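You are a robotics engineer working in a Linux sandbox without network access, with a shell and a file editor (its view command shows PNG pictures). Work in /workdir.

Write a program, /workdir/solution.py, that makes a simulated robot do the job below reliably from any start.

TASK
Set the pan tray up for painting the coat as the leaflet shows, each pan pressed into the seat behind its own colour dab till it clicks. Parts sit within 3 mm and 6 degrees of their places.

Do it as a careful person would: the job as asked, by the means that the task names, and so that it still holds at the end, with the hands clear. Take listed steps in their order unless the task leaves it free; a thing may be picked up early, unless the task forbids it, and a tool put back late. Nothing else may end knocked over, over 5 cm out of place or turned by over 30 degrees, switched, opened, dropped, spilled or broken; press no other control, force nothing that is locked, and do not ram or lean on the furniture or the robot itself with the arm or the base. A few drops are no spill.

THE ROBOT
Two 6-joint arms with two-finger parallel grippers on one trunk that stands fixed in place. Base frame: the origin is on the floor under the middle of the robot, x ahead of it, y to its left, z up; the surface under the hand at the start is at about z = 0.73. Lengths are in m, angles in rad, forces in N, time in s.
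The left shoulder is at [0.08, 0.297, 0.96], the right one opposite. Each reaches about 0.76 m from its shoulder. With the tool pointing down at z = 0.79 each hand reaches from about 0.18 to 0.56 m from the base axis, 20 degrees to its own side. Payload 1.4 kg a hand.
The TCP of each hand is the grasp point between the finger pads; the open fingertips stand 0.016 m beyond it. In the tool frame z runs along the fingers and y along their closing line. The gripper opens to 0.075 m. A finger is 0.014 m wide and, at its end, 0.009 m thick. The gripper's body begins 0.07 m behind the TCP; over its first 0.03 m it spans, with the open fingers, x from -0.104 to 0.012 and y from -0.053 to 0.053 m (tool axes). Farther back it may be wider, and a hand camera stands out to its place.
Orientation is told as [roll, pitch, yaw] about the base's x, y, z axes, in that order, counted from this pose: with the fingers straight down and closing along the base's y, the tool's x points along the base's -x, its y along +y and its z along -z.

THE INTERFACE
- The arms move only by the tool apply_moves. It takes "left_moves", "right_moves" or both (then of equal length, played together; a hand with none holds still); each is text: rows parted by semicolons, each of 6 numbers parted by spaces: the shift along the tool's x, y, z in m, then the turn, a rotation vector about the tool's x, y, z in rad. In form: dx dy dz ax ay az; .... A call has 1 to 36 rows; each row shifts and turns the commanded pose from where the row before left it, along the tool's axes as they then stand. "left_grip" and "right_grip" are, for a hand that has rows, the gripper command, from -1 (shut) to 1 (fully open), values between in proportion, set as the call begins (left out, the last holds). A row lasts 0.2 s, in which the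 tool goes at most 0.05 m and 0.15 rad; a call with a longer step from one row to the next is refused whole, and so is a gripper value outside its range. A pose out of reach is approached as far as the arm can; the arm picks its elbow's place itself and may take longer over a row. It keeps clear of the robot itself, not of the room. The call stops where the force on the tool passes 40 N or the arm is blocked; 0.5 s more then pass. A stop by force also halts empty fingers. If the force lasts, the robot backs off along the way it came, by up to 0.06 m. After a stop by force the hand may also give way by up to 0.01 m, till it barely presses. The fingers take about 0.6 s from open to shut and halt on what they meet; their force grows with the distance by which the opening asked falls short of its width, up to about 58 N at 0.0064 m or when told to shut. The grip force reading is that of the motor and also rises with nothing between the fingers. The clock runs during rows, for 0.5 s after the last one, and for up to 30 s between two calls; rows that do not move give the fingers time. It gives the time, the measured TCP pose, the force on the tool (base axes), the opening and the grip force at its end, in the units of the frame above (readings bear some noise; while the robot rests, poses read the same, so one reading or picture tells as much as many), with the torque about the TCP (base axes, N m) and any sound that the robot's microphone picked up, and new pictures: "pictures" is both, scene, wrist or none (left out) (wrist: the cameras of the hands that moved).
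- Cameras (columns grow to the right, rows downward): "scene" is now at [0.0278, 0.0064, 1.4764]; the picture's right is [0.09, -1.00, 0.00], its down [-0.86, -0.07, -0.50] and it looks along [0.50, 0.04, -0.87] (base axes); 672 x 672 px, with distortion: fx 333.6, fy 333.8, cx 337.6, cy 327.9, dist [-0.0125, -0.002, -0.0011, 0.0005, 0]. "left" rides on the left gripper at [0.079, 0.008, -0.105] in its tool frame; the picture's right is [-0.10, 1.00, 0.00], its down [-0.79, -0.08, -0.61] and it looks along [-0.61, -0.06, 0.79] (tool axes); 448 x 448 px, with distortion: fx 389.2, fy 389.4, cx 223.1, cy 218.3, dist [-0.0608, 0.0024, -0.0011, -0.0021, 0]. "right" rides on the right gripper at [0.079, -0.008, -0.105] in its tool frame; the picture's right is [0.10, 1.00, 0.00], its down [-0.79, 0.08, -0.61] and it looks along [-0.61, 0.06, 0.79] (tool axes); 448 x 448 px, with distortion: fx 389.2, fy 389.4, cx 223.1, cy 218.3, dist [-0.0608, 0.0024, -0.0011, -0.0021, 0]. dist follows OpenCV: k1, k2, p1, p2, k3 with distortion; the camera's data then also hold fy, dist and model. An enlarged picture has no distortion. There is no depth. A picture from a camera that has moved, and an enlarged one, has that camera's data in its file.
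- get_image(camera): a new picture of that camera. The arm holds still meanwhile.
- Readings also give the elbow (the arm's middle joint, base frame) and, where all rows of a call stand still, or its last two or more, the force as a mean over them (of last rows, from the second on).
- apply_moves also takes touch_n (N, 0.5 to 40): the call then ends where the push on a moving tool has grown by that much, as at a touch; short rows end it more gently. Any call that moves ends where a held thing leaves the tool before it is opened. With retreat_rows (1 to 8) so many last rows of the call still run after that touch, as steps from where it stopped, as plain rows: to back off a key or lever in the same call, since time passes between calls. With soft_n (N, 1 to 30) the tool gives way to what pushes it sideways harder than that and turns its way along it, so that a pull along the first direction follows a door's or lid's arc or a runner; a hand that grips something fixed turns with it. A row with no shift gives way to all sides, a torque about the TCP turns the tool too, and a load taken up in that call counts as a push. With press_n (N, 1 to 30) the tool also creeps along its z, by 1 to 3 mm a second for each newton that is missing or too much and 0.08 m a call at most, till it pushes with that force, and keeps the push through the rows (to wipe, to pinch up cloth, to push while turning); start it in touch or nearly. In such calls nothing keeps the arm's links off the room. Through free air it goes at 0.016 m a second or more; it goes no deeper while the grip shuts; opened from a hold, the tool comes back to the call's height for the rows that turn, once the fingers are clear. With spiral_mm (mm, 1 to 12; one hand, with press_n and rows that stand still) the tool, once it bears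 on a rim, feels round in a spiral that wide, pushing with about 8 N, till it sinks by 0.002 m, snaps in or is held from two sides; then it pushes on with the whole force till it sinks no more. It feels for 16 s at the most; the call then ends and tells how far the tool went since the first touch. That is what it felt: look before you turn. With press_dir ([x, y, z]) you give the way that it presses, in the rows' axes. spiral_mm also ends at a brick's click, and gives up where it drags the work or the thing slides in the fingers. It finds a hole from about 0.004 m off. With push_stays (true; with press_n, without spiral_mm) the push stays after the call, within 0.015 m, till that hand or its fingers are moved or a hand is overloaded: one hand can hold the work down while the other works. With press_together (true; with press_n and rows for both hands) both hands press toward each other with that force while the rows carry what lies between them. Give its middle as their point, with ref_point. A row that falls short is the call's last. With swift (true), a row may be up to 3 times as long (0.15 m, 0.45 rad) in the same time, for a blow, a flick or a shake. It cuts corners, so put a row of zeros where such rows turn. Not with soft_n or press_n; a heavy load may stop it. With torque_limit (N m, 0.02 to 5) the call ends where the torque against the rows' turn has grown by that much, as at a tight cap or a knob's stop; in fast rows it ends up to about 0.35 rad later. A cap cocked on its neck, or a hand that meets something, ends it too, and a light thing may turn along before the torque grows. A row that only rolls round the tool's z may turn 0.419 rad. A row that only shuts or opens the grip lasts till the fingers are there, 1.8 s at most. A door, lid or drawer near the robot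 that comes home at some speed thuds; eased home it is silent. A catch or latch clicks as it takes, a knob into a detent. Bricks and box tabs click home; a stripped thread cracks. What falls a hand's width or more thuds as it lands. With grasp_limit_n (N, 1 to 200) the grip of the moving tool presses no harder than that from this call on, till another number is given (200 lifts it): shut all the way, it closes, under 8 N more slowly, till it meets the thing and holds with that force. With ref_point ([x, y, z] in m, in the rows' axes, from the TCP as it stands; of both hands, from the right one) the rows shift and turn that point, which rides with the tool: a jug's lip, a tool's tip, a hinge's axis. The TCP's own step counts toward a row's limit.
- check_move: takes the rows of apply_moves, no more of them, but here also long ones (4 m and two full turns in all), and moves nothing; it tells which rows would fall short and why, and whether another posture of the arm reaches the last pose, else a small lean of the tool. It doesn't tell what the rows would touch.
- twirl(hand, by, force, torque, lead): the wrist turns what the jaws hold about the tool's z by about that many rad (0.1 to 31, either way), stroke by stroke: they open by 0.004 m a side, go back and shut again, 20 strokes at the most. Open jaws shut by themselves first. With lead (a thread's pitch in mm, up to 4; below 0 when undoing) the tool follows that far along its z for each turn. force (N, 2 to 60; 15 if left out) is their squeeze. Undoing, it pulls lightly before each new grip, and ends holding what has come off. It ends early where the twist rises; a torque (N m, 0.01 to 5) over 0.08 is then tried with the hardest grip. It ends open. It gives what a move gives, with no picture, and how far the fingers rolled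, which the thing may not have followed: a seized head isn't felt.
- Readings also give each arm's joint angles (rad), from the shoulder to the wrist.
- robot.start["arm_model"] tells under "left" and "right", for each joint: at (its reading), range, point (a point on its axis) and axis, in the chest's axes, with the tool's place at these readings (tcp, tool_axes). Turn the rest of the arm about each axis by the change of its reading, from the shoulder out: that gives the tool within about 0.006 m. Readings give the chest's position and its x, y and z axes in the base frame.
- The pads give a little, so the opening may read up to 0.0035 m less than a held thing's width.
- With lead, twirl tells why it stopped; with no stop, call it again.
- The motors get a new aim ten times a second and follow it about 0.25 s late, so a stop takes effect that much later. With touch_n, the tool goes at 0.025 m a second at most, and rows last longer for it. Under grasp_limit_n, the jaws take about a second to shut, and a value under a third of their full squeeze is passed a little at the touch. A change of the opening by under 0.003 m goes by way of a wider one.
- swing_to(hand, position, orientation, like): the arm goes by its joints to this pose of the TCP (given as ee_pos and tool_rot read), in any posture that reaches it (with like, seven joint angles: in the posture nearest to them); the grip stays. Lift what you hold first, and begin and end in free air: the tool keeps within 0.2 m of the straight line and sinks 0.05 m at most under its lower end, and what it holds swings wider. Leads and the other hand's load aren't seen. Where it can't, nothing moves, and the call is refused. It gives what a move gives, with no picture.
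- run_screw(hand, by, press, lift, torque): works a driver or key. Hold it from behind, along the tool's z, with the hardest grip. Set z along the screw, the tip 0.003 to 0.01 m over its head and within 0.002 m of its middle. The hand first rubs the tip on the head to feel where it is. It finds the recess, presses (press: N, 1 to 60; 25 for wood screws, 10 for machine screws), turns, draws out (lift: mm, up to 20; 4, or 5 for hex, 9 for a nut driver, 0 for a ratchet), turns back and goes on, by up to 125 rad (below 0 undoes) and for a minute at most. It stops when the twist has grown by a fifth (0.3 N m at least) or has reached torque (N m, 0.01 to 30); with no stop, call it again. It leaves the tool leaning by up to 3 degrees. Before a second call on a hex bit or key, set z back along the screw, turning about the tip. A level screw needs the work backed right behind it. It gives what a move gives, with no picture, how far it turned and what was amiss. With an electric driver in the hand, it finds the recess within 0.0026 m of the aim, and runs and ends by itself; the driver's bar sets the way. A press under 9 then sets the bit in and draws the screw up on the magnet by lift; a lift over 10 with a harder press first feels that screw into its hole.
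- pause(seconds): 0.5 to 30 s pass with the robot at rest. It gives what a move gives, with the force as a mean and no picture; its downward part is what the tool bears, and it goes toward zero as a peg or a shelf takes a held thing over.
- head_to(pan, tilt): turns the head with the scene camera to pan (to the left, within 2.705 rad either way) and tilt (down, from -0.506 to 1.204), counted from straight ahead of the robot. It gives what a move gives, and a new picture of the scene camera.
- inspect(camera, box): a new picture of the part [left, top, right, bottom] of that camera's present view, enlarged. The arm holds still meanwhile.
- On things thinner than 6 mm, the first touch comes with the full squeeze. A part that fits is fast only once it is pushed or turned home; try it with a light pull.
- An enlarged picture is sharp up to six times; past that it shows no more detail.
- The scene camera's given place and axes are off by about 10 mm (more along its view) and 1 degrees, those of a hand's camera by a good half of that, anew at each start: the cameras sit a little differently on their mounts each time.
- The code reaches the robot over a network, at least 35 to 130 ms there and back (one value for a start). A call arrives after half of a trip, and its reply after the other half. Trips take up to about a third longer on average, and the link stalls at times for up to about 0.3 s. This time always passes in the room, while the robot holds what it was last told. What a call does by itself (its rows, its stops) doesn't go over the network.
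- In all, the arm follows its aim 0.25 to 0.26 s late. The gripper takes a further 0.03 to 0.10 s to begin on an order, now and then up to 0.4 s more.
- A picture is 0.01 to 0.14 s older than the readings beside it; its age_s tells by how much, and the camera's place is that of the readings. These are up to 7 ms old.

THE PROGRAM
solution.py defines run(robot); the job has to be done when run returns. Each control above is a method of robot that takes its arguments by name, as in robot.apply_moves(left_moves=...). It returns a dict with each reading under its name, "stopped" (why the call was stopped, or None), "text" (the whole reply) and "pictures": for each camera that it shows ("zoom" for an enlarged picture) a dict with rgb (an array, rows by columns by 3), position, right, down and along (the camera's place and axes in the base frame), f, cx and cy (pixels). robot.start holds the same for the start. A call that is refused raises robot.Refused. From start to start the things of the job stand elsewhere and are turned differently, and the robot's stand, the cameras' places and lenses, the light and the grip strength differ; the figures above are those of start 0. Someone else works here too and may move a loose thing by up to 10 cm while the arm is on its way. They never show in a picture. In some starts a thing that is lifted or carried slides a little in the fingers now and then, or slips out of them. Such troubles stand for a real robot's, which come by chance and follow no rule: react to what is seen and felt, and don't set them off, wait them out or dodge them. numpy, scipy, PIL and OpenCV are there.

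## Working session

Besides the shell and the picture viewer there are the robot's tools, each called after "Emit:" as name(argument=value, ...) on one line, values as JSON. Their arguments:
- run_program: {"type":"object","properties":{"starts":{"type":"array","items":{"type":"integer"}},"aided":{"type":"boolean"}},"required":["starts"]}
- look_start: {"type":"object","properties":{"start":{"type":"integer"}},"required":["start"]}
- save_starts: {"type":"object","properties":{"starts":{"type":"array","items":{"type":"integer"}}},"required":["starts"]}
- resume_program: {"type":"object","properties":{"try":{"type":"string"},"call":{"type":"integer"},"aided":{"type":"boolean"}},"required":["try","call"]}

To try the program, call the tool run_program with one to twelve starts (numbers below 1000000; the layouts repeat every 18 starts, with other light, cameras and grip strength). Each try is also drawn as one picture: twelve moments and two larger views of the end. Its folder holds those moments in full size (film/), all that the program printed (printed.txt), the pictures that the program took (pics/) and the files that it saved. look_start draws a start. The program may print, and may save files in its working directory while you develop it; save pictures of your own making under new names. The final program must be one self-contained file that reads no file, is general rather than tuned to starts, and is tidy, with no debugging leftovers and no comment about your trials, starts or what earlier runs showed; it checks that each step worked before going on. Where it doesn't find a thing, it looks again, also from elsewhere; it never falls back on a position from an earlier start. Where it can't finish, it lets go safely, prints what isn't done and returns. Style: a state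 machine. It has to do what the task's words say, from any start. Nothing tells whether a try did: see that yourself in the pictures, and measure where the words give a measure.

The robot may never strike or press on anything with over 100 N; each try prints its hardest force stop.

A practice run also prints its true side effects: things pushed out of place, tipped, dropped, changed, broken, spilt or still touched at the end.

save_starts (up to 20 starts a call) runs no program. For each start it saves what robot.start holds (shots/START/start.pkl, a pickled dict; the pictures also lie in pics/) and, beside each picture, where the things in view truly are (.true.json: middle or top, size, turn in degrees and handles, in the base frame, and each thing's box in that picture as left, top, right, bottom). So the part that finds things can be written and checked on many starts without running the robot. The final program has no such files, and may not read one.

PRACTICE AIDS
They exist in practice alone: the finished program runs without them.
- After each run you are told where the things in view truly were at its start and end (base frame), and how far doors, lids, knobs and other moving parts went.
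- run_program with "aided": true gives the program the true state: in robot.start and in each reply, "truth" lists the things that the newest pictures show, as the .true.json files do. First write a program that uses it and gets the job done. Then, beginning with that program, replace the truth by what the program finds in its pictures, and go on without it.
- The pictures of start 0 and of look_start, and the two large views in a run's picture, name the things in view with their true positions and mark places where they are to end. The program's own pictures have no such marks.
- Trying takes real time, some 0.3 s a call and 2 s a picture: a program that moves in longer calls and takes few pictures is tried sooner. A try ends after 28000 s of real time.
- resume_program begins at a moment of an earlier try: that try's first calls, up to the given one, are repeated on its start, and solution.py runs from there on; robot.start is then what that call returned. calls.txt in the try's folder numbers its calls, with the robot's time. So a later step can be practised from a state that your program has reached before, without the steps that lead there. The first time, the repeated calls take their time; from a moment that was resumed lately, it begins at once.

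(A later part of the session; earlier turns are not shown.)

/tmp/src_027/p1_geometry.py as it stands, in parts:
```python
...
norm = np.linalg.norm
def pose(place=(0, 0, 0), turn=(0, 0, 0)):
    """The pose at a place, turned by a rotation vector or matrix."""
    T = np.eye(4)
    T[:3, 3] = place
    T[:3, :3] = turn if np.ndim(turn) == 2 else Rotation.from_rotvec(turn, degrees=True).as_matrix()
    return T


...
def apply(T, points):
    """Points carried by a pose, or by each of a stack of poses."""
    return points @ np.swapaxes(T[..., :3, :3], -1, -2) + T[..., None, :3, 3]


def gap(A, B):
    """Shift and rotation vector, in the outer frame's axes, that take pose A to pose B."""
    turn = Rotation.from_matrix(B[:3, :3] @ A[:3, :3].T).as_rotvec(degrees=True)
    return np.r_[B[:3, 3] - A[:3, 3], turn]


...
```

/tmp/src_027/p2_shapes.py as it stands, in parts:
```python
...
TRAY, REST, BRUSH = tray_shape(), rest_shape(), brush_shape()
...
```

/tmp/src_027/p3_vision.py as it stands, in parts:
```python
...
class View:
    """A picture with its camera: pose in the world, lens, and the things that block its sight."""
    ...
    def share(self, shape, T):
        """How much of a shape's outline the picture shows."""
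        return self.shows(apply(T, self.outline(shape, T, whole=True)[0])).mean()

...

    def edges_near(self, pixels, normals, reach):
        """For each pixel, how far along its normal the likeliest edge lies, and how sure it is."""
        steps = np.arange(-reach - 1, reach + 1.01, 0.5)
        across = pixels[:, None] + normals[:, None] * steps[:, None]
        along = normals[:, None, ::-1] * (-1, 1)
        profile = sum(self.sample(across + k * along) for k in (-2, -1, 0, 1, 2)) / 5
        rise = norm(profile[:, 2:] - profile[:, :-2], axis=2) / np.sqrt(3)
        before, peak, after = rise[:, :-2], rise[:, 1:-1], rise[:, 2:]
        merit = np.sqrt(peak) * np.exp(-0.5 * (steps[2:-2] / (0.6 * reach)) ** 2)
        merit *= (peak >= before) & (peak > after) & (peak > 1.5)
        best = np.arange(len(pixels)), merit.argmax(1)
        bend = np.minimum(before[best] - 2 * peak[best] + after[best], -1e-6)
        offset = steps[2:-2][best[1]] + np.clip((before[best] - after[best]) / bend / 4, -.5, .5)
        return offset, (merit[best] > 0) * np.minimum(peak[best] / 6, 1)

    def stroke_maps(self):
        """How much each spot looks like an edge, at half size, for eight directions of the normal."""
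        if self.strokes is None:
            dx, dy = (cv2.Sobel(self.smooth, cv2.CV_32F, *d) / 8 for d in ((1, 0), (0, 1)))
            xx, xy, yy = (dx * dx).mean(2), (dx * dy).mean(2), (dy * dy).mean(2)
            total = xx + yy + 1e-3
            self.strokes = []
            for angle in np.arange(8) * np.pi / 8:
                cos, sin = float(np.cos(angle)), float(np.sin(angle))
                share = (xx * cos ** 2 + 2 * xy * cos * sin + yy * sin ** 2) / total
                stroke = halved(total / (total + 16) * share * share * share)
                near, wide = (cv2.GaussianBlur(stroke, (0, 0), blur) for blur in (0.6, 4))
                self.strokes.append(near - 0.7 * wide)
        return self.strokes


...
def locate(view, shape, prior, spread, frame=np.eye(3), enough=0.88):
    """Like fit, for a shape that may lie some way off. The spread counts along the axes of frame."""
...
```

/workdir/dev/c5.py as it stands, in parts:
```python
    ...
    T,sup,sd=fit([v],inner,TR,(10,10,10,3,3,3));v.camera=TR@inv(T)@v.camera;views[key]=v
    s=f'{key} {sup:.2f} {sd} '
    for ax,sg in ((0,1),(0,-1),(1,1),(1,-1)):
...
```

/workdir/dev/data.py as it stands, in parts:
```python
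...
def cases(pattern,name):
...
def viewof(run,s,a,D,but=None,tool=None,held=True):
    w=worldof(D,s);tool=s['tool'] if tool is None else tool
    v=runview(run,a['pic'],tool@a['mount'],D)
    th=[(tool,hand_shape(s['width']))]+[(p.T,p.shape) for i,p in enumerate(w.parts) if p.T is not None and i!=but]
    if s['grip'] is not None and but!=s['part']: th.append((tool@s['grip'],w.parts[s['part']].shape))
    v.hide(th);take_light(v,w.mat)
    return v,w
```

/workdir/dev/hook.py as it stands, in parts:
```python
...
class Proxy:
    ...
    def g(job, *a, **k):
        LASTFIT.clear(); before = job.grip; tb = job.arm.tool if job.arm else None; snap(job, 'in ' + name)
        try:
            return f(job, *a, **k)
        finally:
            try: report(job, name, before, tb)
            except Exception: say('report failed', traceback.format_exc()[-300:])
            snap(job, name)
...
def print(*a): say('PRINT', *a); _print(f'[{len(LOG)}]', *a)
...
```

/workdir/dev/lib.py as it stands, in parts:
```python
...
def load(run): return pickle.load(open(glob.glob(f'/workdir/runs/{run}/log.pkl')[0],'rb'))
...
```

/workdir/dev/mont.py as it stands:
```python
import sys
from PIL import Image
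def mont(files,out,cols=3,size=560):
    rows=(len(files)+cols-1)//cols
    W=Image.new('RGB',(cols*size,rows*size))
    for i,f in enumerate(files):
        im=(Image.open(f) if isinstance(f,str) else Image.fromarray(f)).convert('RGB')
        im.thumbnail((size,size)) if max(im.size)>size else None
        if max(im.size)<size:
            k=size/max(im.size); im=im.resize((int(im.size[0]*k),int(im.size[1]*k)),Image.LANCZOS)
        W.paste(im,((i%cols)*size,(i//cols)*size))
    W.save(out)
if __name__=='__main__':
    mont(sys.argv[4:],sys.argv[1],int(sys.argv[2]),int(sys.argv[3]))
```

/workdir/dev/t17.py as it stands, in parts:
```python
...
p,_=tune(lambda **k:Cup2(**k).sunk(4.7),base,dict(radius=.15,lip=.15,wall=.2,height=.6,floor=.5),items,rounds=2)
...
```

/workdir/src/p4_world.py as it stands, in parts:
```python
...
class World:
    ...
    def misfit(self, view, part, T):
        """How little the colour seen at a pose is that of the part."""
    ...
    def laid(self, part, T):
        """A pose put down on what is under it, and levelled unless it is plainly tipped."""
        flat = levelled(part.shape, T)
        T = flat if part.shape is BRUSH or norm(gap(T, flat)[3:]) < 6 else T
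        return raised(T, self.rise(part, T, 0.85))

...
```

View /tmp/m.jpg

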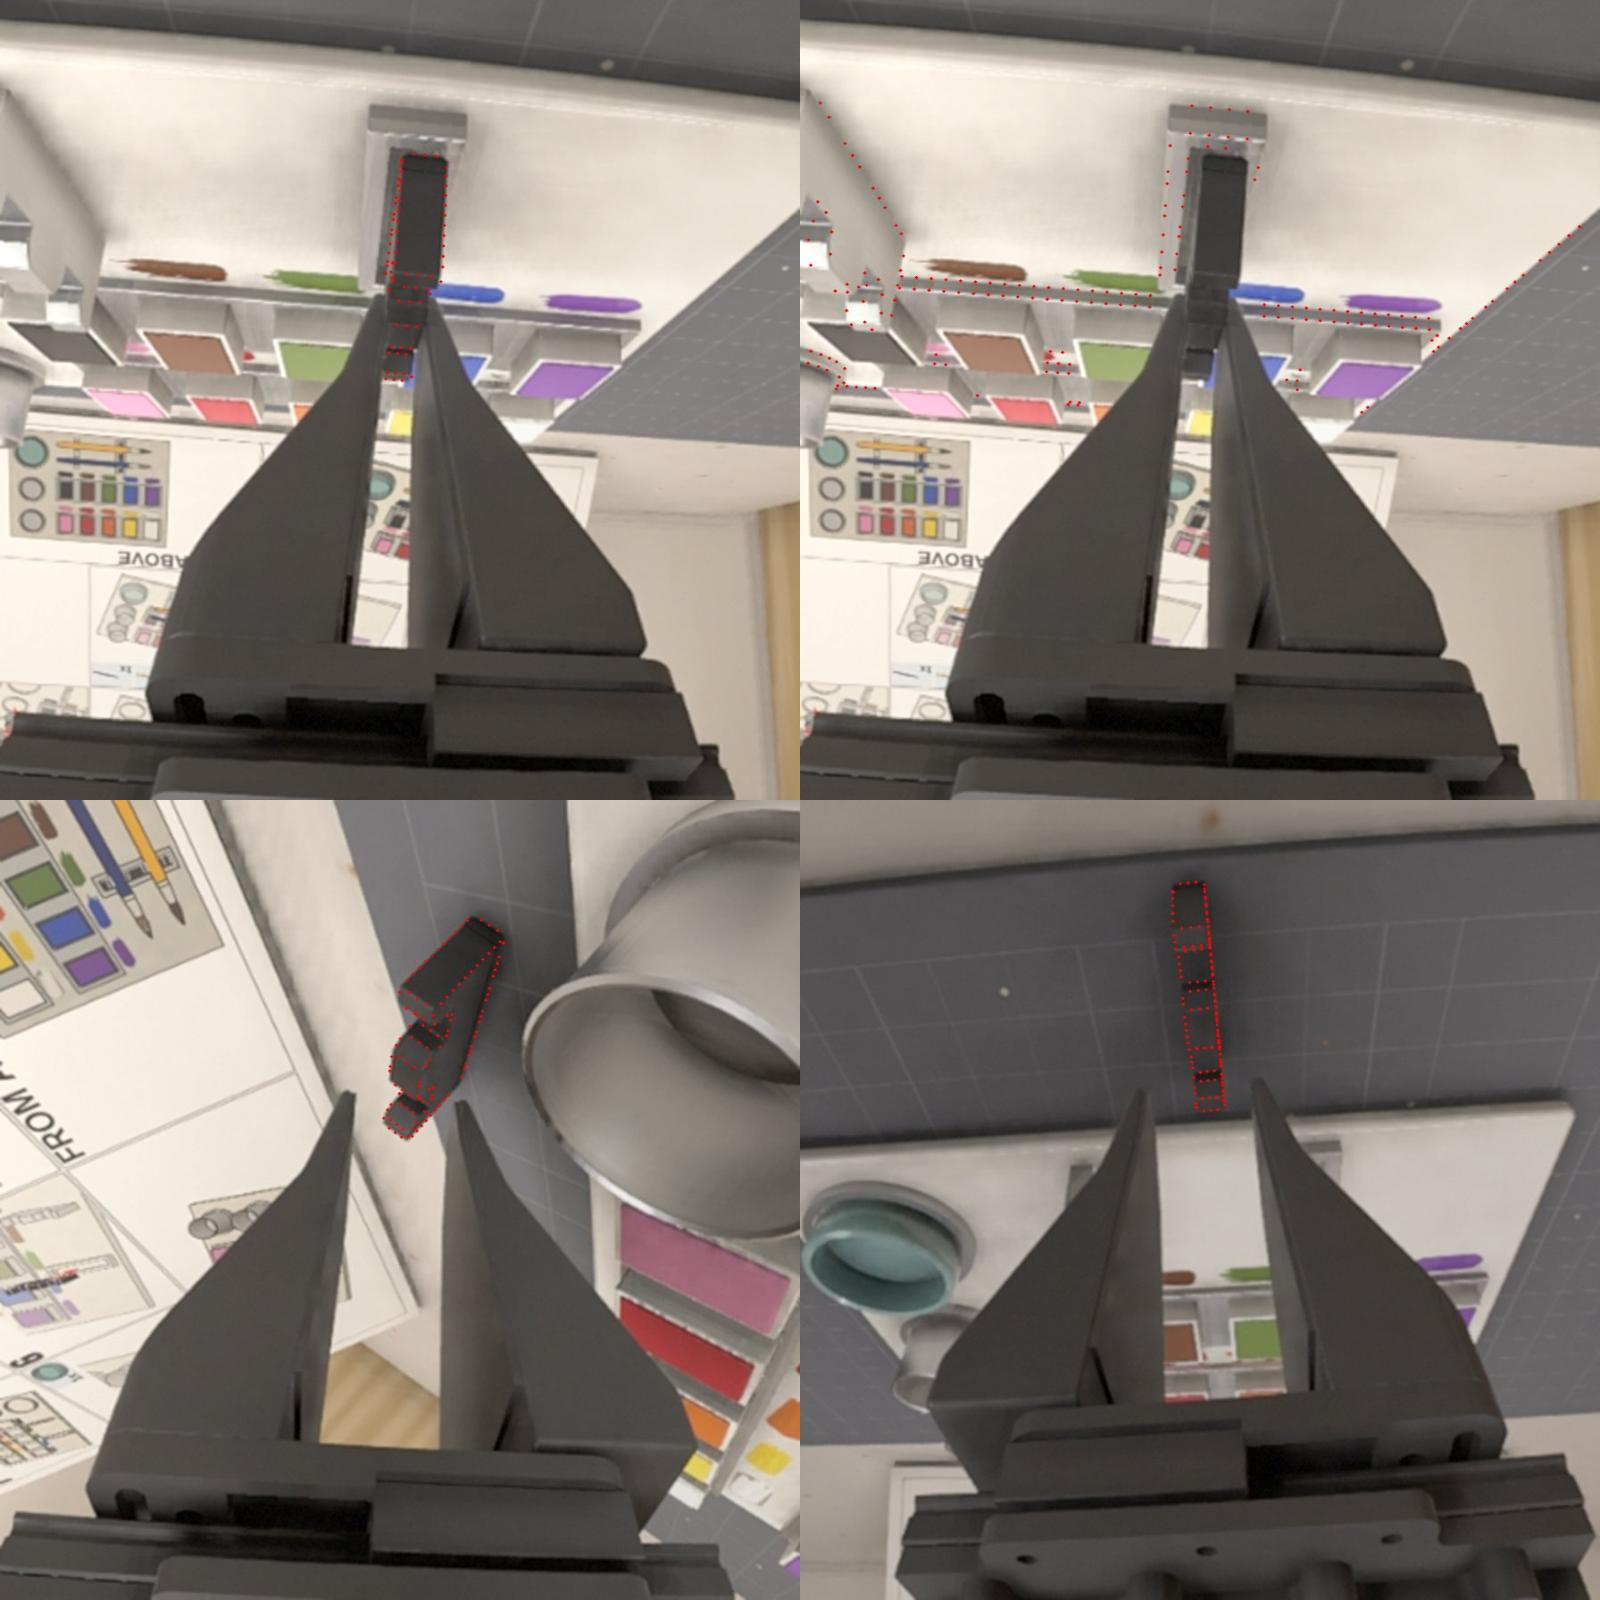

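```bash
cd /workdir/runs/028_start109; python3 ../../dev/mont.py /tmp/m.jpg 3 600 ov_0056_feel.jpg ov_0059_feel.jpg ov_0062_feel.jpg ov_0139_tray.jpg ov_0176_tray.jpg ov_0211_tray.jpg; cd /workdir/dev; cat t65.py; python3 t65.py 028_start109 137 146;  python3 t65.py 028_start109 174 182; python3 t65.py 028_start109 209 218
```

```text
from lib import *
def rd(r,n):
    return pose(1000*np.array(r[n+'_ee_pos']),Rotation.from_euler('xyz',r[n+'_tool_rot']).as_matrix()@DOWN)
def walk(run):
    D=load(run);cmd={};prev=None
    for k,(n,a,r) in enumerate(D['log']):
        if n!='apply_moves': continue
        arm='left' if 'left_moves' in a else 'right';side=1 if arm=='left' else -1
        if arm not in cmd:
            cmd[arm]=rd(r,arm); continue
        for row in a[arm+'_moves'].split(';'):
            v=np.array(row.split(),float);cmd[arm]=cmd[arm]@pose(v[:3]*1000,np.degrees(v[3:]))
        T=rd(r,arm);pc,pm=posture(side,cmd[arm]),posture(side,T)
        yield k+1,arm,np.hypot(*pc[1:3]),np.hypot(*pm[1:3]),gap(T,cmd[arm]),r[arm+'_joint angles'][3],norm(r[arm+'_contact_force']),r['stopped'],[l for l in r['text'].split('\n') if 'short' in l]
        if r['stopped']: cmd[arm]=T
if __name__=='__main__':
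    run=sys.argv[1]
    for x in walk(run):
        if int(sys.argv[2])<=x[0]<=int(sys.argv[3]): print(x[0],x[1],f'cmd {x[2]:.1f} meas {x[3]:.1f}',x[4].round(1),x[5],round(x[6]),bool(x[7]),x[8])
138 left cmd 505.0 meas 508.9 [-3.3 -0.5 -2.4 -0.4 -0.1  0.4] 0.585 6 False []
140 left cmd 502.0 meas 503.9 [-4.9  1.  -5.5 -0.1  0.9  0.5] 0.672 1 False []
141 left cmd 503.2 meas 505.2 [ -7.4   2.4 -10.    0.2   1.5   0.5] 0.649 4 False []
142 left cmd 503.3 meas 504.9 [-10.    3.6 -14.3   0.3   2.4   0.4] 0.656 3 False []
143 left cmd 503.7 meas 504.5 [-12.6   4.3 -18.4   0.5   3.3   0.3] 0.663 4 False []
144 left cmd 504.3 meas 505.5 [-0.5  0.3  5.5 -0.4 -0.2  0.4] 0.644 2 False []
145 left cmd 354.8 meas 356.7 [-3.3 -0.2 -2.8 -0.4  0.6 -0. ] 1.859 1 False []
175 left cmd 498.4 meas 499.9 [ -6.5   3.8 -12.8   0.5   1.7   0.4] 0.745 3 False []
177 left cmd 494.0 meas 495.3 [-2.7  2.8 -5.6  0.2  0.6  0.2] 0.812 1 False []
178 left cmd 493.8 meas 494.8 [ 0.1  2.1 -0.5 -0.  -0.1  0.2] 0.822 1 False []
179 left cmd 494.1 meas 493.9 [ 1.3  2.1  3.6 -0.2 -0.   0.1] 0.829 3 False []
180 left cmd 494.0 meas 494.9 [-1.4  2.2  0.  -0.3  0.4  0.3] 0.815 8 False []
181 left cmd 363.2 meas 363.7 [-2.7 -1.1 -2.1 -0.2  0.3  0.3] 1.82 1 False []
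210 left cmd 501.8 meas 501.9 [-2.3  1.4 -5.6 -0.1  0.9  0. ] 0.714 1 False []
212 left cmd 501.5 meas 501.0 [-1.   2.  -4.7 -0.   0.6  0.2] 0.73 1 False []
213 left cmd 501.8 meas 501.9 [-1.1  2.4 -4.  -0.1  0.6  0.2] 0.716 2 False []
215 left cmd 505.2 meas 505.4 [-3.3  2.2 -5.2 -0.   1.   0.2] 0.653 1 False []
216 left cmd 506.6 meas 506.4 [-2.1  1.2 -2.9 -0.2  0.8  0.4] 0.637 1 False []
218 left cmd 506.0 meas 506.1 [-1.8  0.8 -4.5 -0.4  0.7  0.4] 0.639 2 False []
```

View /tmp/m.jpg

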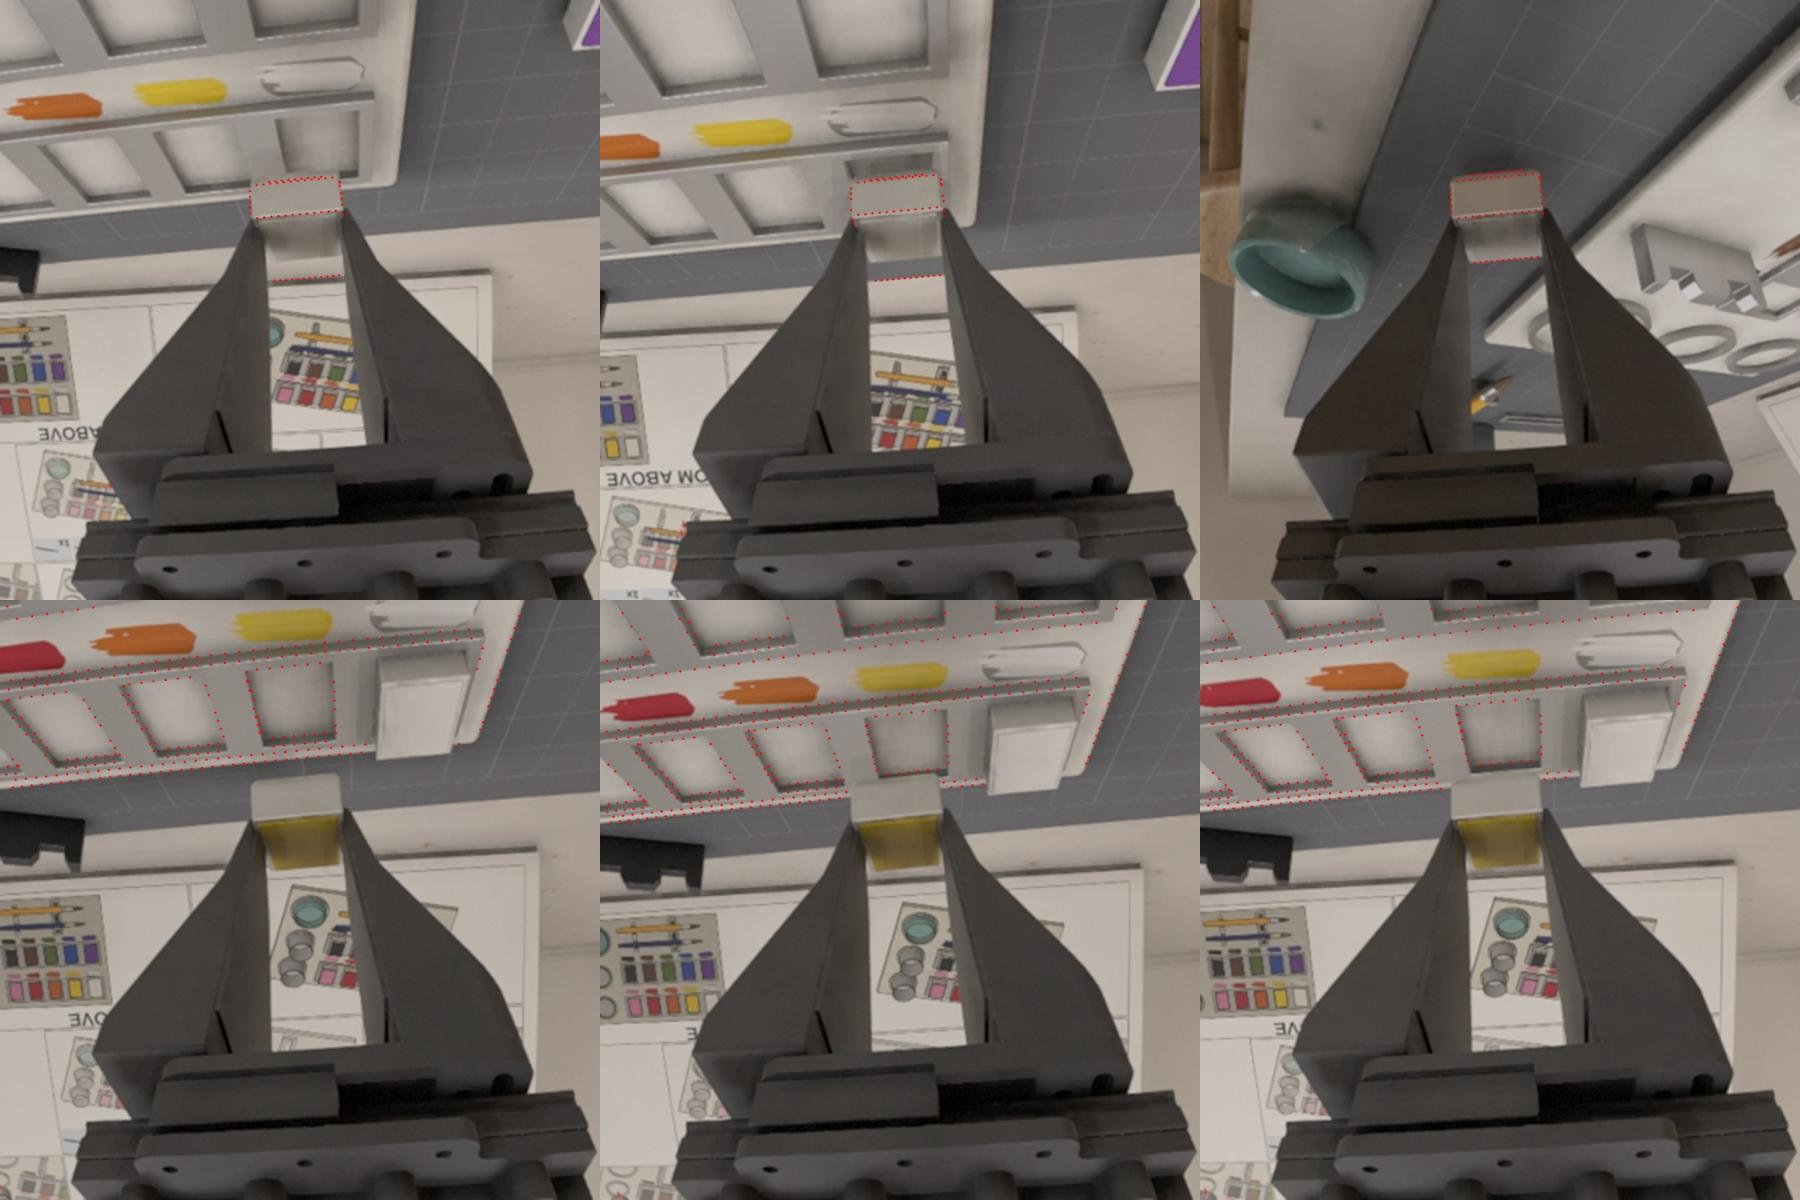

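```bash
cd /workdir/dev; cat > t70.py <<'EOF'
from lib import *
run=sys.argv[1];D=load(run)
for k in range(int(sys.argv[2]),int(sys.argv[3])+1):
    n,a,r=D['log'][k-1]
    if n!='apply_moves': print(k,n);continue
    arm='left' if 'left_moves' in a else 'right'
    print(k,r['time_s'],len(a[arm+'_moves'].split(';')),np.round(r[arm+'_joint angles'],3).tolist(),np.round(np.array(r[arm+'_ee_pos'])*1000,1),r[arm+'_contact_force'],r[arm+'_ft_torque'],np.round(np.array(r[arm+'_elbow'])*1000))
EOF
python3 t70.py 028_start109 136 146; python3 t70.py 028_start109 173 181;python3 t70.py 028_start109 208 216; echo; grep -n "PRINT" -B12 ../runs/028_start112/trace.txt | cut -c1-170 | head -60
```

```text
136 240.0 4 [0.258, 0.428, 0.0, 2.269, -0.028, 1.702, 0.22] [411.9 219.7 771.9] [-0.4, 0.0, -1.5] [0.01, -0.01, 0.02] [ 188.  266. 1201.]
137 get_image
138 245.2 18 [0.367, 1.269, 0.0, 0.585, 0.864, 1.745, 0.307] [611.7 105.5 791.3] [5.7, -2.4, 0.8] [0.01, 0.07, -0.03] [ 315.  206. 1039.]
139 get_image
140 248.3 4 [0.372, 1.26, 0.0, 0.672, 0.796, 1.751, 0.314] [606.1 104.2 773.5] [0.8, 0.1, 0.0] [-0.01, 0.0, -0.02] [ 315.  204. 1040.]
141 249.3 2 [0.372, 1.272, 0.0, 0.649, 0.812, 1.751, 0.314] [606.2 104.3 773.1] [-2.7, 1.8, 1.7] [-0.01, -0.06, -0.02] [ 315.  203. 1038.]
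142 250.3 2 [0.374, 1.269, 0.0, 0.656, 0.806, 1.756, 0.314] [606.3 104.6 773. ] [1.7, -0.6, 2.7] [0.03, 0.0, -0.04] [ 314.  200. 1037.]
143 251.3 2 [0.372, 1.265, 0.0, 0.663, 0.801, 1.754, 0.314] [606.3 105.  772.7] [-0.3, 0.5, 4.0] [0.04, -0.03, -0.02] [ 314.  200. 1037.]
144 253.1 6 [0.375, 1.257, 0.0, 0.644, 0.833, 1.754, 0.318] [605.2 103.7 782.5] [1.1, -0.9, -0.8] [0.01, -0.03, -0.01] [ 315.  201. 1042.]
145 256.8 14 [0.648, 0.639, 0.0, 1.859, 0.19, 1.382, -0.365] [402.1  21.3 778.1] [0.1, -0.3, 0.4] [-0.01, 0.0, 0.01] [ 200.  195. 1170.]
146 get_image
173 299.2 4 [0.651, 0.661, 0.0, 1.859, 0.173, 1.365, -0.354] [398.8  18.2 770.2] [-0.2, -0.2, -0.8] [-0.01, -0.04, -0.02] [ 205.  190. 1169.]
174 get_image
175 303.7 14 [0.375, 1.185, 0.0, 0.745, 0.759, 1.749, 0.311] [607.3 101.6 795. ] [2.2, -0.8, 1.3] [-0.01, 0.01, -0.01] [ 306.  204. 1059.]
176 get_image
177 306.7 3 [0.372, 1.199, 0.0, 0.812, 0.682, 1.761, 0.309] [606.2 106.3 771.5] [-0.1, -0.3, 0.5] [0.03, 0.01, 0.01] [ 308.  205. 1054.]
178 307.7 2 [0.372, 1.196, 0.0, 0.822, 0.668, 1.761, 0.305] [607.6 106.3 771.3] [0.3, 0.3, 0.3] [-0.04, 0.03, 0.04] [ 307.  204. 1054.]
179 308.7 2 [0.372, 1.19, 0.0, 0.829, 0.653, 1.765, 0.305] [609.4 105.6 772.3] [2.7, -1.1, -0.4] [-0.01, 0.05, 0.03] [ 306.  202. 1058.]
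180 309.9 3 [0.375, 1.185, 0.0, 0.815, 0.702, 1.772, 0.307] [603.8 107.4 777.4] [7.6, -2.8, -0.9] [0.02, 0.08, -0.03] [ 306.  202. 1060.]
181 314.1 15 [0.778, 0.667, 0.0, 1.82, 0.278, 1.925, 0.684] [393.   15.8 773.9] [-0.5, 1.0, 0.5] [0.01, 0.06, -0.04] [ 191.  168. 1166.]
208 358.9 4 [0.789, 0.71, 0.0, 1.763, 0.318, 1.941, 0.709] [395.5  10.4 768.6] [0.6, 0.2, -0.6] [-0.03, 0.02, 0.0] [ 198.  162. 1160.]
209 get_image
210 364.0 15 [0.37, 1.201, 0.0, 0.714, 0.768, 1.752, 0.318] [612.1 103.3 796.1] [0.2, -0.2, 0.9] [0.03, -0.03, -0.01] [ 309.  204. 1059.]
211 get_image
212 366.9 3 [0.368, 1.223, 0.0, 0.73, 0.74, 1.749, 0.311] [611.  104.3 779.4] [-1.1, -0.2, -0.3] [0.03, 0.03, 0.03] [ 309.  204. 1048.]
213 367.9 2 [0.368, 1.234, 0.0, 0.716, 0.744, 1.749, 0.311] [612.  104.3 778.2] [-2.3, 0.3, -0.1] [0.03, 0.01, 0.04] [ 310.  202. 1048.]
214 get_image
215 370.3 2 [0.367, 1.258, 0.0, 0.653, 0.792, 1.745, 0.311] [612.8 105.  780.6] [0.9, -0.8, 0.5] [-0.01, 0.01, 0.01] [ 313.  201. 1042.]
216 371.3 2 [0.365, 1.269, 0.0, 0.637, 0.817, 1.744, 0.311] [609.8 106.2 778.3] [0.9, -0.4, -0.6] [0.0, -0.01, -0.02] [ 313.  202. 1038.]

137-[324 t513.4]   bearing 0.92 d [-0.5 -0.9 -2.1 -0.1  0.2 -0. ] 
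138-[324 t513.4]   check 0.88 off [ 1.6 -0.1 -1.   0.1 -0.9  0.2] home True
139-[324 t513.4] == pan 5 of the front row at [658. 177. 745.] tilt 0: left c21.8 w24/38 lean 30,30 slack 7,43 via [416.  -1. 745.]
140-[326 t520.0]   spot 0.99 d [ 1.7 -0.7  0.8  0.7  0.1  0. ] err [15.2 -4.4  1.9  1.4 -0.1 -1.7]
141-[330 t524.1]   spot 0.78 d [-0.6 -0.2 -0.1  0.  -0.  -0. ] err [14.3 -4.4  1.7  1.4 -0.2 -1.7]
142-[335 t529.4]   feel 0.83 w 22.5 grip-plan [-0.2 -0.1 -0.   0.1 -0.3  0.2]
143-[337 t535.4]   feel 0.68 w 22.5 grip-plan [-0.1 -0.1 -0.1  0.1  0.9  0.2]
144-[350 t549.3]   sink 12 miss [ 1.3 -0.2 -0.7] lead [ -1.7   0.5 -13.1] Fz 6.6
145-[357 t560.1] survey tray [566.51 -20.3 ] missing [] doubted []
146-[357 t560.1] == pan 5 of the front row at [416.  -3. 745.] tilt 0: right c11.7 w34/48 lean 20,20 slack 31,5 
147-[359 t572.0]   spot 0.93 d [-0.8  0.8  8.1  0.   0.2 -0. ] err [10.1  0.4  8.4  0.6 -1.6  1.1]
148-[362 t574.8]   spot 0.87 d [-0.6  0.2 -1.8 -0.2 -0.1  0. ] err [ 9.2  1.2  7.1  0.4 -1.8  1.1]
149:[364 t577.6] PRINT pan 5 of the front row: the right hand does not get to its aim
--
153-[372 t598.9]   spot 1.00 d [-4.3  4.2 -3.7 -1.6 -0.7 -0. ] err [ 4.5  8.  -6.2 -1.  -2.5  1.2]
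154-[375 t601.9]   spot 0.99 d [ 0.3 -1.   1.2  0.4  0.2 -0. ] err [ 5.3  6.1 -4.3 -0.7 -2.3  1.2]
155-[387 t613.7]   feel 0.99 w 32.6 grip-plan [-2.1  0.4 -1.  -0.1  1.7  0.3]
156-[390 t627.7]   feel 0.90 w 32.3 grip-plan [-5.8  0.4  5.8 -0.2 -7.8  0.3]
157-[390 t627.7]   bearing 0.89 d [ 0.6  0.3 -0.9 -0.4 -1.   0. ] off [  0.2  -3.4  13.8 -10.5  -1.1   0.2] lead [0. 0. 0.]
158-[392 t630.6]   feel 0.97 w 32.3 grip-plan [-5.8  0.4  5.9 -0.2 -7.8  0.3]
159-[392 t630.6]   bearing 0.86 d [ 0.8 -0.7 -0.7 -0.1 -0.  -0.2] off [ 1.2 -0.7  4.8 -1.1  0.1 -0.3] lead [-0.5 -0.4  3.4]
160-[405 t645.2]   sink 13 miss [ 1.4  0.7 -0.9] lead [ -8.   -8.2 -20.8] Fz 2.8
161-[406 t645.2]   feel 0.92 w 32.3 grip-plan [-5.8  0.4  5.8 -0.2 -7.8  0.3]
162-[406 t645.2]   bearing 0.84 d [ 0.7  1.   1.2  0.3 -0.2 -0. ] off [ 2.3  2.2  0.5  1.1 -0.7  0.1] lead [ -8.   -8.2 -20.8]
163-[407 t648.2]   pressed: clicked False eased False
164-[411 t652.2]   bearing 0.89 d [ 0.4 -2.6 -0.9 -0.1 -0.1 -0.3] 
165:[411 t652.2] PRINT pan 5 of the front row: it does not sit in its seat
```

```bash
cd /workdir; cat dev/data.py; for r in runs/02[78]_*; do echo -n "$r: "; awk '/== /{on=($0 ~ /brush rest/)} on && /spot|check/{printf "%s%s ", substr($3,1,1), $4} on && /feel/ && n++<2 {printf "f%s ", $4} END{print ""}' $r/trace.txt; done
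```

```text
from lib import *
_c={}
def loadc(run):
    if run not in _c: _c[run]=load(run)
    return _c[run]
def worldof(D,s):
    w=World(D['tray'],D['leaflet'],D['tones'][:10])
    for p,T,h in zip(w.parts,s['Ts'],s['homes']): p.T=T;p.home=h
    return w
def cases(pattern,name):
    "yields (run, snap before, snap after, view factory, world)"
    for d in sorted(glob.glob('/workdir/runs/'+pattern)):
        run=d.split('/')[-1]
        try: D=loadc(run)
        except Exception: continue
        S=D['snap']
        for i,s in enumerate(S):
            if s['name']=='in '+name:
                a=next(t for t in S[i:] if t['name']==name)
                yield run,s,a,D
def viewof(run,s,a,D,but=None,tool=None,held=True):
    w=worldof(D,s);tool=s['tool'] if tool is None else tool
    v=runview(run,a['pic'],tool@a['mount'],D)
    th=[(tool,hand_shape(s['width']))]+[(p.T,p.shape) for i,p in enumerate(w.parts) if p.T is not None and i!=but]
    if s['grip'] is not None and but!=s['part']: th.append((tool@s['grip'],w.parts[s['part']].shape))
    v.hide(th);take_light(v,w.mat)
    return v,w
runs/027_start100: s0.85 s0.87 f0.78 f0.78 s0.71 s0.70 c0.84 s0.83 s0.85 c0.72 
runs/027_start101: s0.90 s0.80 f0.66 f0.74 s0.80 s0.84 c0.84 
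runs/027_start102: s0.83 s0.82 f0.72 f0.73 c0.79 
runs/027_start103: s0.85 s0.89 s0.90 f0.81 f0.81 c0.85 
runs/027_start104: s0.77 s0.72 f0.82 f0.69 s0.90 s0.76 c0.94 
runs/027_start105: s0.80 s0.85 f0.84 f0.86 c0.90 
runs/027_start106: s0.87 s0.88 f0.86 f0.87 c0.89 
runs/027_start107: s0.65 s0.70 f0.69 f0.76 c0.74 
runs/027_start108: s0.66 s0.80 f0.84 f0.76 c0.85 
runs/027_start14: s0.88 s0.89 f0.84 f0.79 s0.77 s0.65 c0.85 
runs/028_start109: s0.80 s0.75 f0.66 f0.71 s0.73 s0.75 s0.50 s0.44 s0.42 s0.47 s0.40 s0.62 s0.59 s0.42 s0.68 s0.67 
runs/028_start110: s0.90 s0.90 f0.89 f0.87 s0.71 s0.71 c0.87 
runs/028_start111: s0.67 s0.59 f0.62 f0.63 s0.82 s0.85 c0.85 
runs/028_start112: s0.79 s0.80 f0.77 f0.79 c0.80 
runs/028_start113: s0.94 s0.91 f0.82 f0.83 s0.58 s0.76 c0.83 
runs/028_start114: s0.79 s0.79 f0.73 f0.82 s0.61 s0.73 c0.82 
runs/028_start115: s0.51 c0.84 c0.76 s0.52 c0.82 c0.72 s0.56 c0.78 c0.73 c0.78 c0.71 s0.07 c0.79 c0.74 c0.85 c0.70 
runs/028_start116: s0.77 s0.82 f0.77 f0.82 c0.86 
runs/028_start117: s0.75 s0.82 f0.76 f0.69 s0.84 s0.80 c0.91 
runs/028_start118: s0.90 s0.78 f0.86 f0.88 c0.90 
runs/028_start119: s0.90 s0.91 f0.82 f0.85 s0.88 s0.81 c0.86 
runs/028_start123: s0.82 s0.80 f0.62 f0.82 c0.87 
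```

```bash
cd /workdir/dev; cat > t71.py <<'EOF'
from data import *
import lib
src=open('/workdir/src/p3_vision.py').read()
C=[6.0]
import textwrap,re
body=textwrap.dedent(src[src.index('    def edges_near'):src.index('    def stroke_maps')]).replace('peak[best] / 6','peak[best] / C[0]')
exec(body); View.edges_near=edges_near
rng=np.random.default_rng(0)
pat=sys.argv[1]
for run,s,a,D in cases(pat,'spot'):
    if s['part']!=13 or '115' in run: continue
    v,w=viewof(run,s,a,D,but=13,tool=a['tool']);p=w.parts[13]
    T=a['Ts'][13] if a['Ts'][13] is not None else s['Ts'][13]
    negs=[]
    for _ in range(40):
        ang=rng.uniform(0,6.28);N=w.laid(p,pose((40*np.cos(ang),40*np.sin(ang),0))@T)
        if v.share(REST,N)>0.85 and min(norm(N[:2,3]-q) for q in apply(T,p.bulk)[:,:2])>25: negs.append(N)
    out=[]
    sp=np.array((10,10,6,1.5,1.5,6))
    for c in (6,4,3,2.3):
        C[0]=c
        S,sup,_=locate(v,REST,T,sp)
        ng=[locate(v,REST,N,sp) for N in negs[:2]]
        out.append(f"{sup:.2f} "+','.join(f'{g[1]:.2f}' for g in ng if norm(gap(g[0],S)[:3])>10))
    print(run[-3:],a['pic'],T[:3,3].round(0),'grey',v.grey.round(0)[0],' | '.join(out),f'misfit {w.misfit(v,p,S):.1f}',flush=True)
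EOF
export OMP_NUM_THREADS=1; (python3 t71.py '027*' > /tmp/a.txt &  python3 t71.py '028*' > /tmp/b.txt; wait); cat /tmp/a.txt /tmp/b.txt
```

```text
100 565 [ 734. -348.  742.] grey 98.0 0.83  | 0.86 0.48 | 0.86 0.51 | 0.87 0.54 misfit 1.2
100 567 [ 734. -348.  742.] grey 98.0 0.87 0.42 | 0.89 0.43 | 0.90 0.45 | 0.90 0.45 misfit 1.3
100 594 [362. 164. 750.] grey 80.0 0.68 0.27,0.26 | 0.76 0.31,0.31 | 0.80 0.34,0.35 | 0.84 0.36,0.36 misfit 0.4
100 597 [362. 164. 750.] grey 83.0 0.70 0.22 | 0.76 0.24 | 0.80 0.26 | 0.81 0.28 misfit 0.6
100 632 [428.  36. 766.] grey 98.0 0.86 0.77 | 0.89 0.77 | 0.90 0.77 | 0.91 0.77 misfit 0.4
100 635 [430.  36. 763.] grey 93.0 0.84 0.69 | 0.87 0.72 | 0.88 0.74 | 0.88 0.75 misfit 0.4
101 482 [ 577. -380.  742.] grey 73.0 0.90  | 0.93  | 0.93  | 0.93  misfit 0.7
101 484 [ 577. -380.  742.] grey 72.0 0.82  | 0.84  | 0.86  | 0.88  misfit 0.4
101 513 [376.  80. 750.] grey 81.0 0.81 0.27 | 0.83 0.32 | 0.85 0.32 | 0.86 0.35 misfit 1.5
101 516 [376.  80. 750.] grey 76.0 0.84 0.55 | 0.88  | 0.89 0.59 | 0.90  misfit 1.9
102 538 [ 252. -350.  742.] grey 70.0 0.83 0.10 | 0.87 0.30 | 0.89 0.32 | 0.90 0.33 misfit 0.8
102 540 [ 252. -350.  742.] grey 64.0 0.82  | 0.86 0.52 | 0.88 0.53 | 0.89 0.51 misfit 0.6
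103 428 [ 394. -273.  748.] grey 93.0 0.77 0.65,0.33 | 0.78 0.63,0.42 | 0.78 0.64,0.43 | 0.78 0.67,0.43 misfit 0.2
103 433 [ 394. -274.  748.] grey 93.0 0.89 0.40 | 0.91 0.41 | 0.91 0.41 | 0.91 0.40 misfit 0.4
103 436 [ 394. -274.  748.] grey 104.0 0.91  | 0.92  | 0.92  | 0.92  misfit 0.5
104 488 [ 559. -171.  750.] grey 74.0 0.77 0.23,0.18 | 0.85 0.26,0.27 | 0.88 0.29,0.28 | 0.89 0.29,0.28 misfit 0.9
104 490 [ 559. -171.  750.] grey 80.0 0.72  | 0.80  | 0.83  | 0.84  misfit 1.3
104 519 [289.  80. 750.] grey 68.0 0.88 0.29,0.47 | 0.93 0.35,0.49 | 0.93 0.39,0.49 | 0.94 0.43,0.50 misfit 0.6
104 523 [289.  80. 750.] grey 64.0 0.77 0.25 | 0.83 0.27 | 0.86 0.29 | 0.87 0.29 misfit 0.4
105 510 [410. -87. 750.] grey 76.0 0.80 0.56,0.35 | 0.84 0.59,0.39 | 0.87 0.60,0.41 | 0.89 0.61,0.42 misfit 0.3
105 514 [410. -87. 750.] grey 75.0 0.87 0.37 | 0.89 0.41 | 0.90 0.42 | 0.91 0.40 misfit 1.9
106 563 [ 542. -463.  742.] grey 98.0 0.88 0.57 | 0.89 0.59 | 0.89 0.58,0.36 | 0.89 0.60,0.37 misfit 1.1
106 567 [ 542. -463.  742.] grey 98.0 0.88  | 0.91  | 0.92  | 0.92  misfit 0.2
107 613 [ 326. -146.  750.] grey 69.0 0.65 0.54,0.25 | 0.73 0.56,0.27 | 0.76 0.58,0.29 | 0.78 0.60,0.31 misfit 0.6
107 615 [ 326. -146.  750.] grey 70.0 0.70 0.25,0.23 | 0.77 0.28,0.20 | 0.79 0.30,0.26 | 0.81 0.32,0.27 misfit 1.1
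108 554 [270. -35. 750.] grey 69.0 0.64  | 0.72  | 0.75  | 0.76  misfit 1.3
108 557 [270. -35. 750.] grey 72.0 0.80  | 0.85  | 0.87  | 0.89 0.55 misfit 0.8
t14 449 [ 552. -178.  750.] grey 96.0 0.88 0.17 | 0.89 0.24 | 0.89 0.26 | 0.90 0.27 misfit 0.3
t14 453 [ 552. -178.  750.] grey 97.0 0.89 0.61 | 0.91 0.62 | 0.91 0.62 | 0.92  misfit 0.9
t14 486 [283.  75. 750.] grey 72.0 0.77 0.30,0.48 | 0.85 0.35,0.53 | 0.88 0.39,0.53 | 0.89 0.39,0.59 misfit 0.7
t14 489 [283.  75. 750.] grey 60.0 0.64 0.22,0.46 | 0.73 0.23,0.47 | 0.77 0.24,0.47 | 0.79 0.25,0.47 misfit 0.9
109 729 [687. -18. 750.] grey 102.0 0.81  | 0.85  | 0.88  | 0.88  misfit 0.6
109 732 [687. -18. 750.] grey 73.0 0.74  | 0.79  | 0.81  | 0.83  misfit 0.3
109 921 [ 568. -158.  750.] grey 87.0 0.74  | 0.80  | 0.83  | 0.85  misfit 0.1
109 924 [ 568. -158.  750.] grey 87.0 0.76 0.43,0.39 | 0.82 0.47,0.42 | 0.84 0.52,0.44 | 0.85 0.53,0.45 misfit 1.1
109 958 [404.  66. 750.] grey 60.0 0.50 0.19,0.14 | 0.62 0.26,0.18 | 0.69 0.31,0.21 | 0.74 0.34,0.21 misfit 0.6
109 963 [404.  65. 750.] grey 57.0 0.44 0.22,0.22 | 0.55 0.27,0.18 | 0.61 0.25,0.21 | 0.66 0.30,0.24 misfit 0.4
109 968 [404.  65. 750.] grey 62.0 0.41 0.25,0.19 | 0.52 0.30,0.25 | 0.58 0.28,0.29 | 0.62 0.36,0.32 misfit 0.1
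109 973 [404.  65. 750.] grey 60.0 0.47 0.20,0.35 | 0.58 0.22,0.37 | 0.65 0.26,0.23 | 0.71 0.28,0.30 misfit 0.2
109 978 [420.  66. 750.] grey 66.0 0.39 0.30,0.24 | 0.47 0.38,0.30 | 0.51 0.44,0.32 | 0.53 0.43,0.37 misfit 0.2
109 983 [ 563. -246.  756.] grey 91.0 0.67 0.64 | 0.69 0.72 | 0.70 0.74 | 0.70 0.75 misfit 1.1
109 987 [ 563. -246.  756.] grey 90.0 0.60  | 0.62  | 0.62 0.59 | 0.64 0.61 misfit 1.1
109 997 [420.  66. 750.] grey 56.0 0.36 0.31,0.19 | 0.45 0.38,0.20 | 0.51 0.44,0.24 | 0.54 0.47,0.26 misfit 0.2
109 1002 [ 564. -246.  761.] grey 93.0 0.68 0.62 | 0.71 0.60 | 0.72  | 0.73  misfit 1.0
109 1004 [ 564. -246.  765.] grey 83.0 0.68 0.54 | 0.69 0.56 | 0.70 0.57 | 0.71 0.57 misfit 1.1
110 440 [ 716. -188.  742.] grey 98.0 0.89  | 0.91  | 0.92  | 0.93  misfit 0.2
110 443 [ 716. -188.  742.] grey 98.0 0.93 0.65 | 0.94 0.68 | 0.94 0.71 | 0.94 0.73 misfit 0.3
110 470 [338. 135. 750.] grey 75.0 0.72 0.44,0.29 | 0.78 0.46,0.33 | 0.80 0.47,0.36 | 0.82 0.49,0.39 misfit 0.6
110 473 [338. 135. 750.] grey 73.0 0.72 0.28,0.46 | 0.80 0.32,0.48 | 0.82 0.35,0.50 | 0.84 0.37,0.54 misfit 0.8
111 579 [ 580. -310.  742.] grey 87.0 0.68  | 0.78  | 0.82  | 0.84  misfit 0.6
111 582 [ 580. -310.  742.] grey 78.0 0.59 0.24,0.21 | 0.68 0.24,0.29 | 0.73 0.32,0.26 | 0.76 0.33,0.34 misfit 0.6
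111 618 [414.  -4. 750.] grey 89.0 0.82 0.35 | 0.87 0.38 | 0.89 0.67,0.39 | 0.90 0.69,0.45 misfit 0.4
111 621 [414.  -4. 750.] grey 89.0 0.85  | 0.89  | 0.90  | 0.90  misfit 0.6
112 583 [425. -87. 750.] grey 88.0 0.79 0.38 | 0.85 0.40 | 0.86 0.46 | 0.87 0.49 misfit 0.4
112 585 [425. -87. 750.] grey 82.0 0.81 0.14 | 0.86 0.15 | 0.87 0.17 | 0.88 0.19 misfit 0.3
113 493 [ 691. -262.  747.] grey 98.0 0.94 0.44 | 0.94  | 0.94  | 0.94  misfit 0.9
113 495 [ 691. -262.  747.] grey 98.0 0.91  | 0.92  | 0.93  | 0.93  misfit 0.6
113 524 [413.  88. 750.] grey 105.0 0.55 0.43,0.35 | 0.62 0.49,0.39 | 0.64 0.55,0.40 | 0.65 0.55,0.41 misfit 0.6
113 526 [413.  88. 750.] grey 101.0 0.76 0.33,0.55 | 0.83 0.34,0.59 | 0.85 0.40,0.43 | 0.87 0.34,0.44 misfit 0.6
114 472 [ 589. -212.  750.] grey 65.0 0.79 0.42,0.49 | 0.86 0.44,0.42 | 0.89 0.43,0.52 | 0.91 0.46,0.53 misfit 0.4
114 474 [ 589. -212.  750.] grey 66.0 0.81 0.03 | 0.87 0.04 | 0.88 0.08 | 0.90 0.08 misfit 0.2
114 501 [338. 137. 750.] grey 82.0 0.61 0.41 | 0.74  | 0.80 0.57 | 0.84 0.59 misfit 0.7
114 504 [338. 137. 750.] grey 71.0 0.73 0.43,0.48 | 0.83 0.52,0.55 | 0.86 0.55,0.57 | 0.87 0.55,0.60 misfit 0.6
116 605 [ 463. -272.  750.] grey 74.0 0.77 0.57 | 0.81 0.63 | 0.82 0.65 | 0.83 0.67 misfit 0.4
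116 607 [ 463. -272.  750.] grey 80.0 0.82  | 0.86  | 0.88  | 0.88  misfit 0.5
117 441 [ 490. -262.  750.] grey 82.0 0.76 0.30 | 0.79 0.31 | 0.80 0.36 | 0.81 0.37 misfit 0.6
117 443 [ 490. -262.  750.] grey 82.0 0.82  | 0.84  | 0.85  | 0.85  misfit 0.7
117 470 [305.  -5. 750.] grey 82.0 0.84 0.41 | 0.89 0.40,0.60 | 0.89 0.44,0.62 | 0.90 0.41,0.62 misfit 0.6
117 472 [305.  -5. 750.] grey 79.0 0.86 0.48 | 0.90 0.53 | 0.92 0.51 | 0.93 0.52 misfit 0.4
118 641 [ 732. -332.  742.] grey 98.0 0.90  | 0.94  | 0.95  | 0.95  misfit 0.9
118 644 [ 732. -332.  742.] grey 98.0 0.78  | 0.83  | 0.85  | 0.86  misfit 1.0
119 392 [ 606. -388.  742.] grey 82.0 0.90  | 0.94  | 0.95  | 0.96  misfit 0.4
119 395 [ 606. -388.  742.] grey 80.0 0.91  | 0.95  | 0.96  | 0.96  misfit 1.0
119 425 [400.  -5. 750.] grey 92.0 0.88  | 0.93  | 0.95  | 0.96  misfit 0.4
119 428 [400.  -5. 750.] grey 72.0 0.82  | 0.88  | 0.90  | 0.91  misfit 1.7
123 503 [388. -96. 750.] grey 87.0 0.82  | 0.88  | 0.90  | 0.91  misfit 0.6
123 505 [388. -96. 750.] grey 93.0 0.83  | 0.86  | 0.88  | 0.90  misfit 1.6
```

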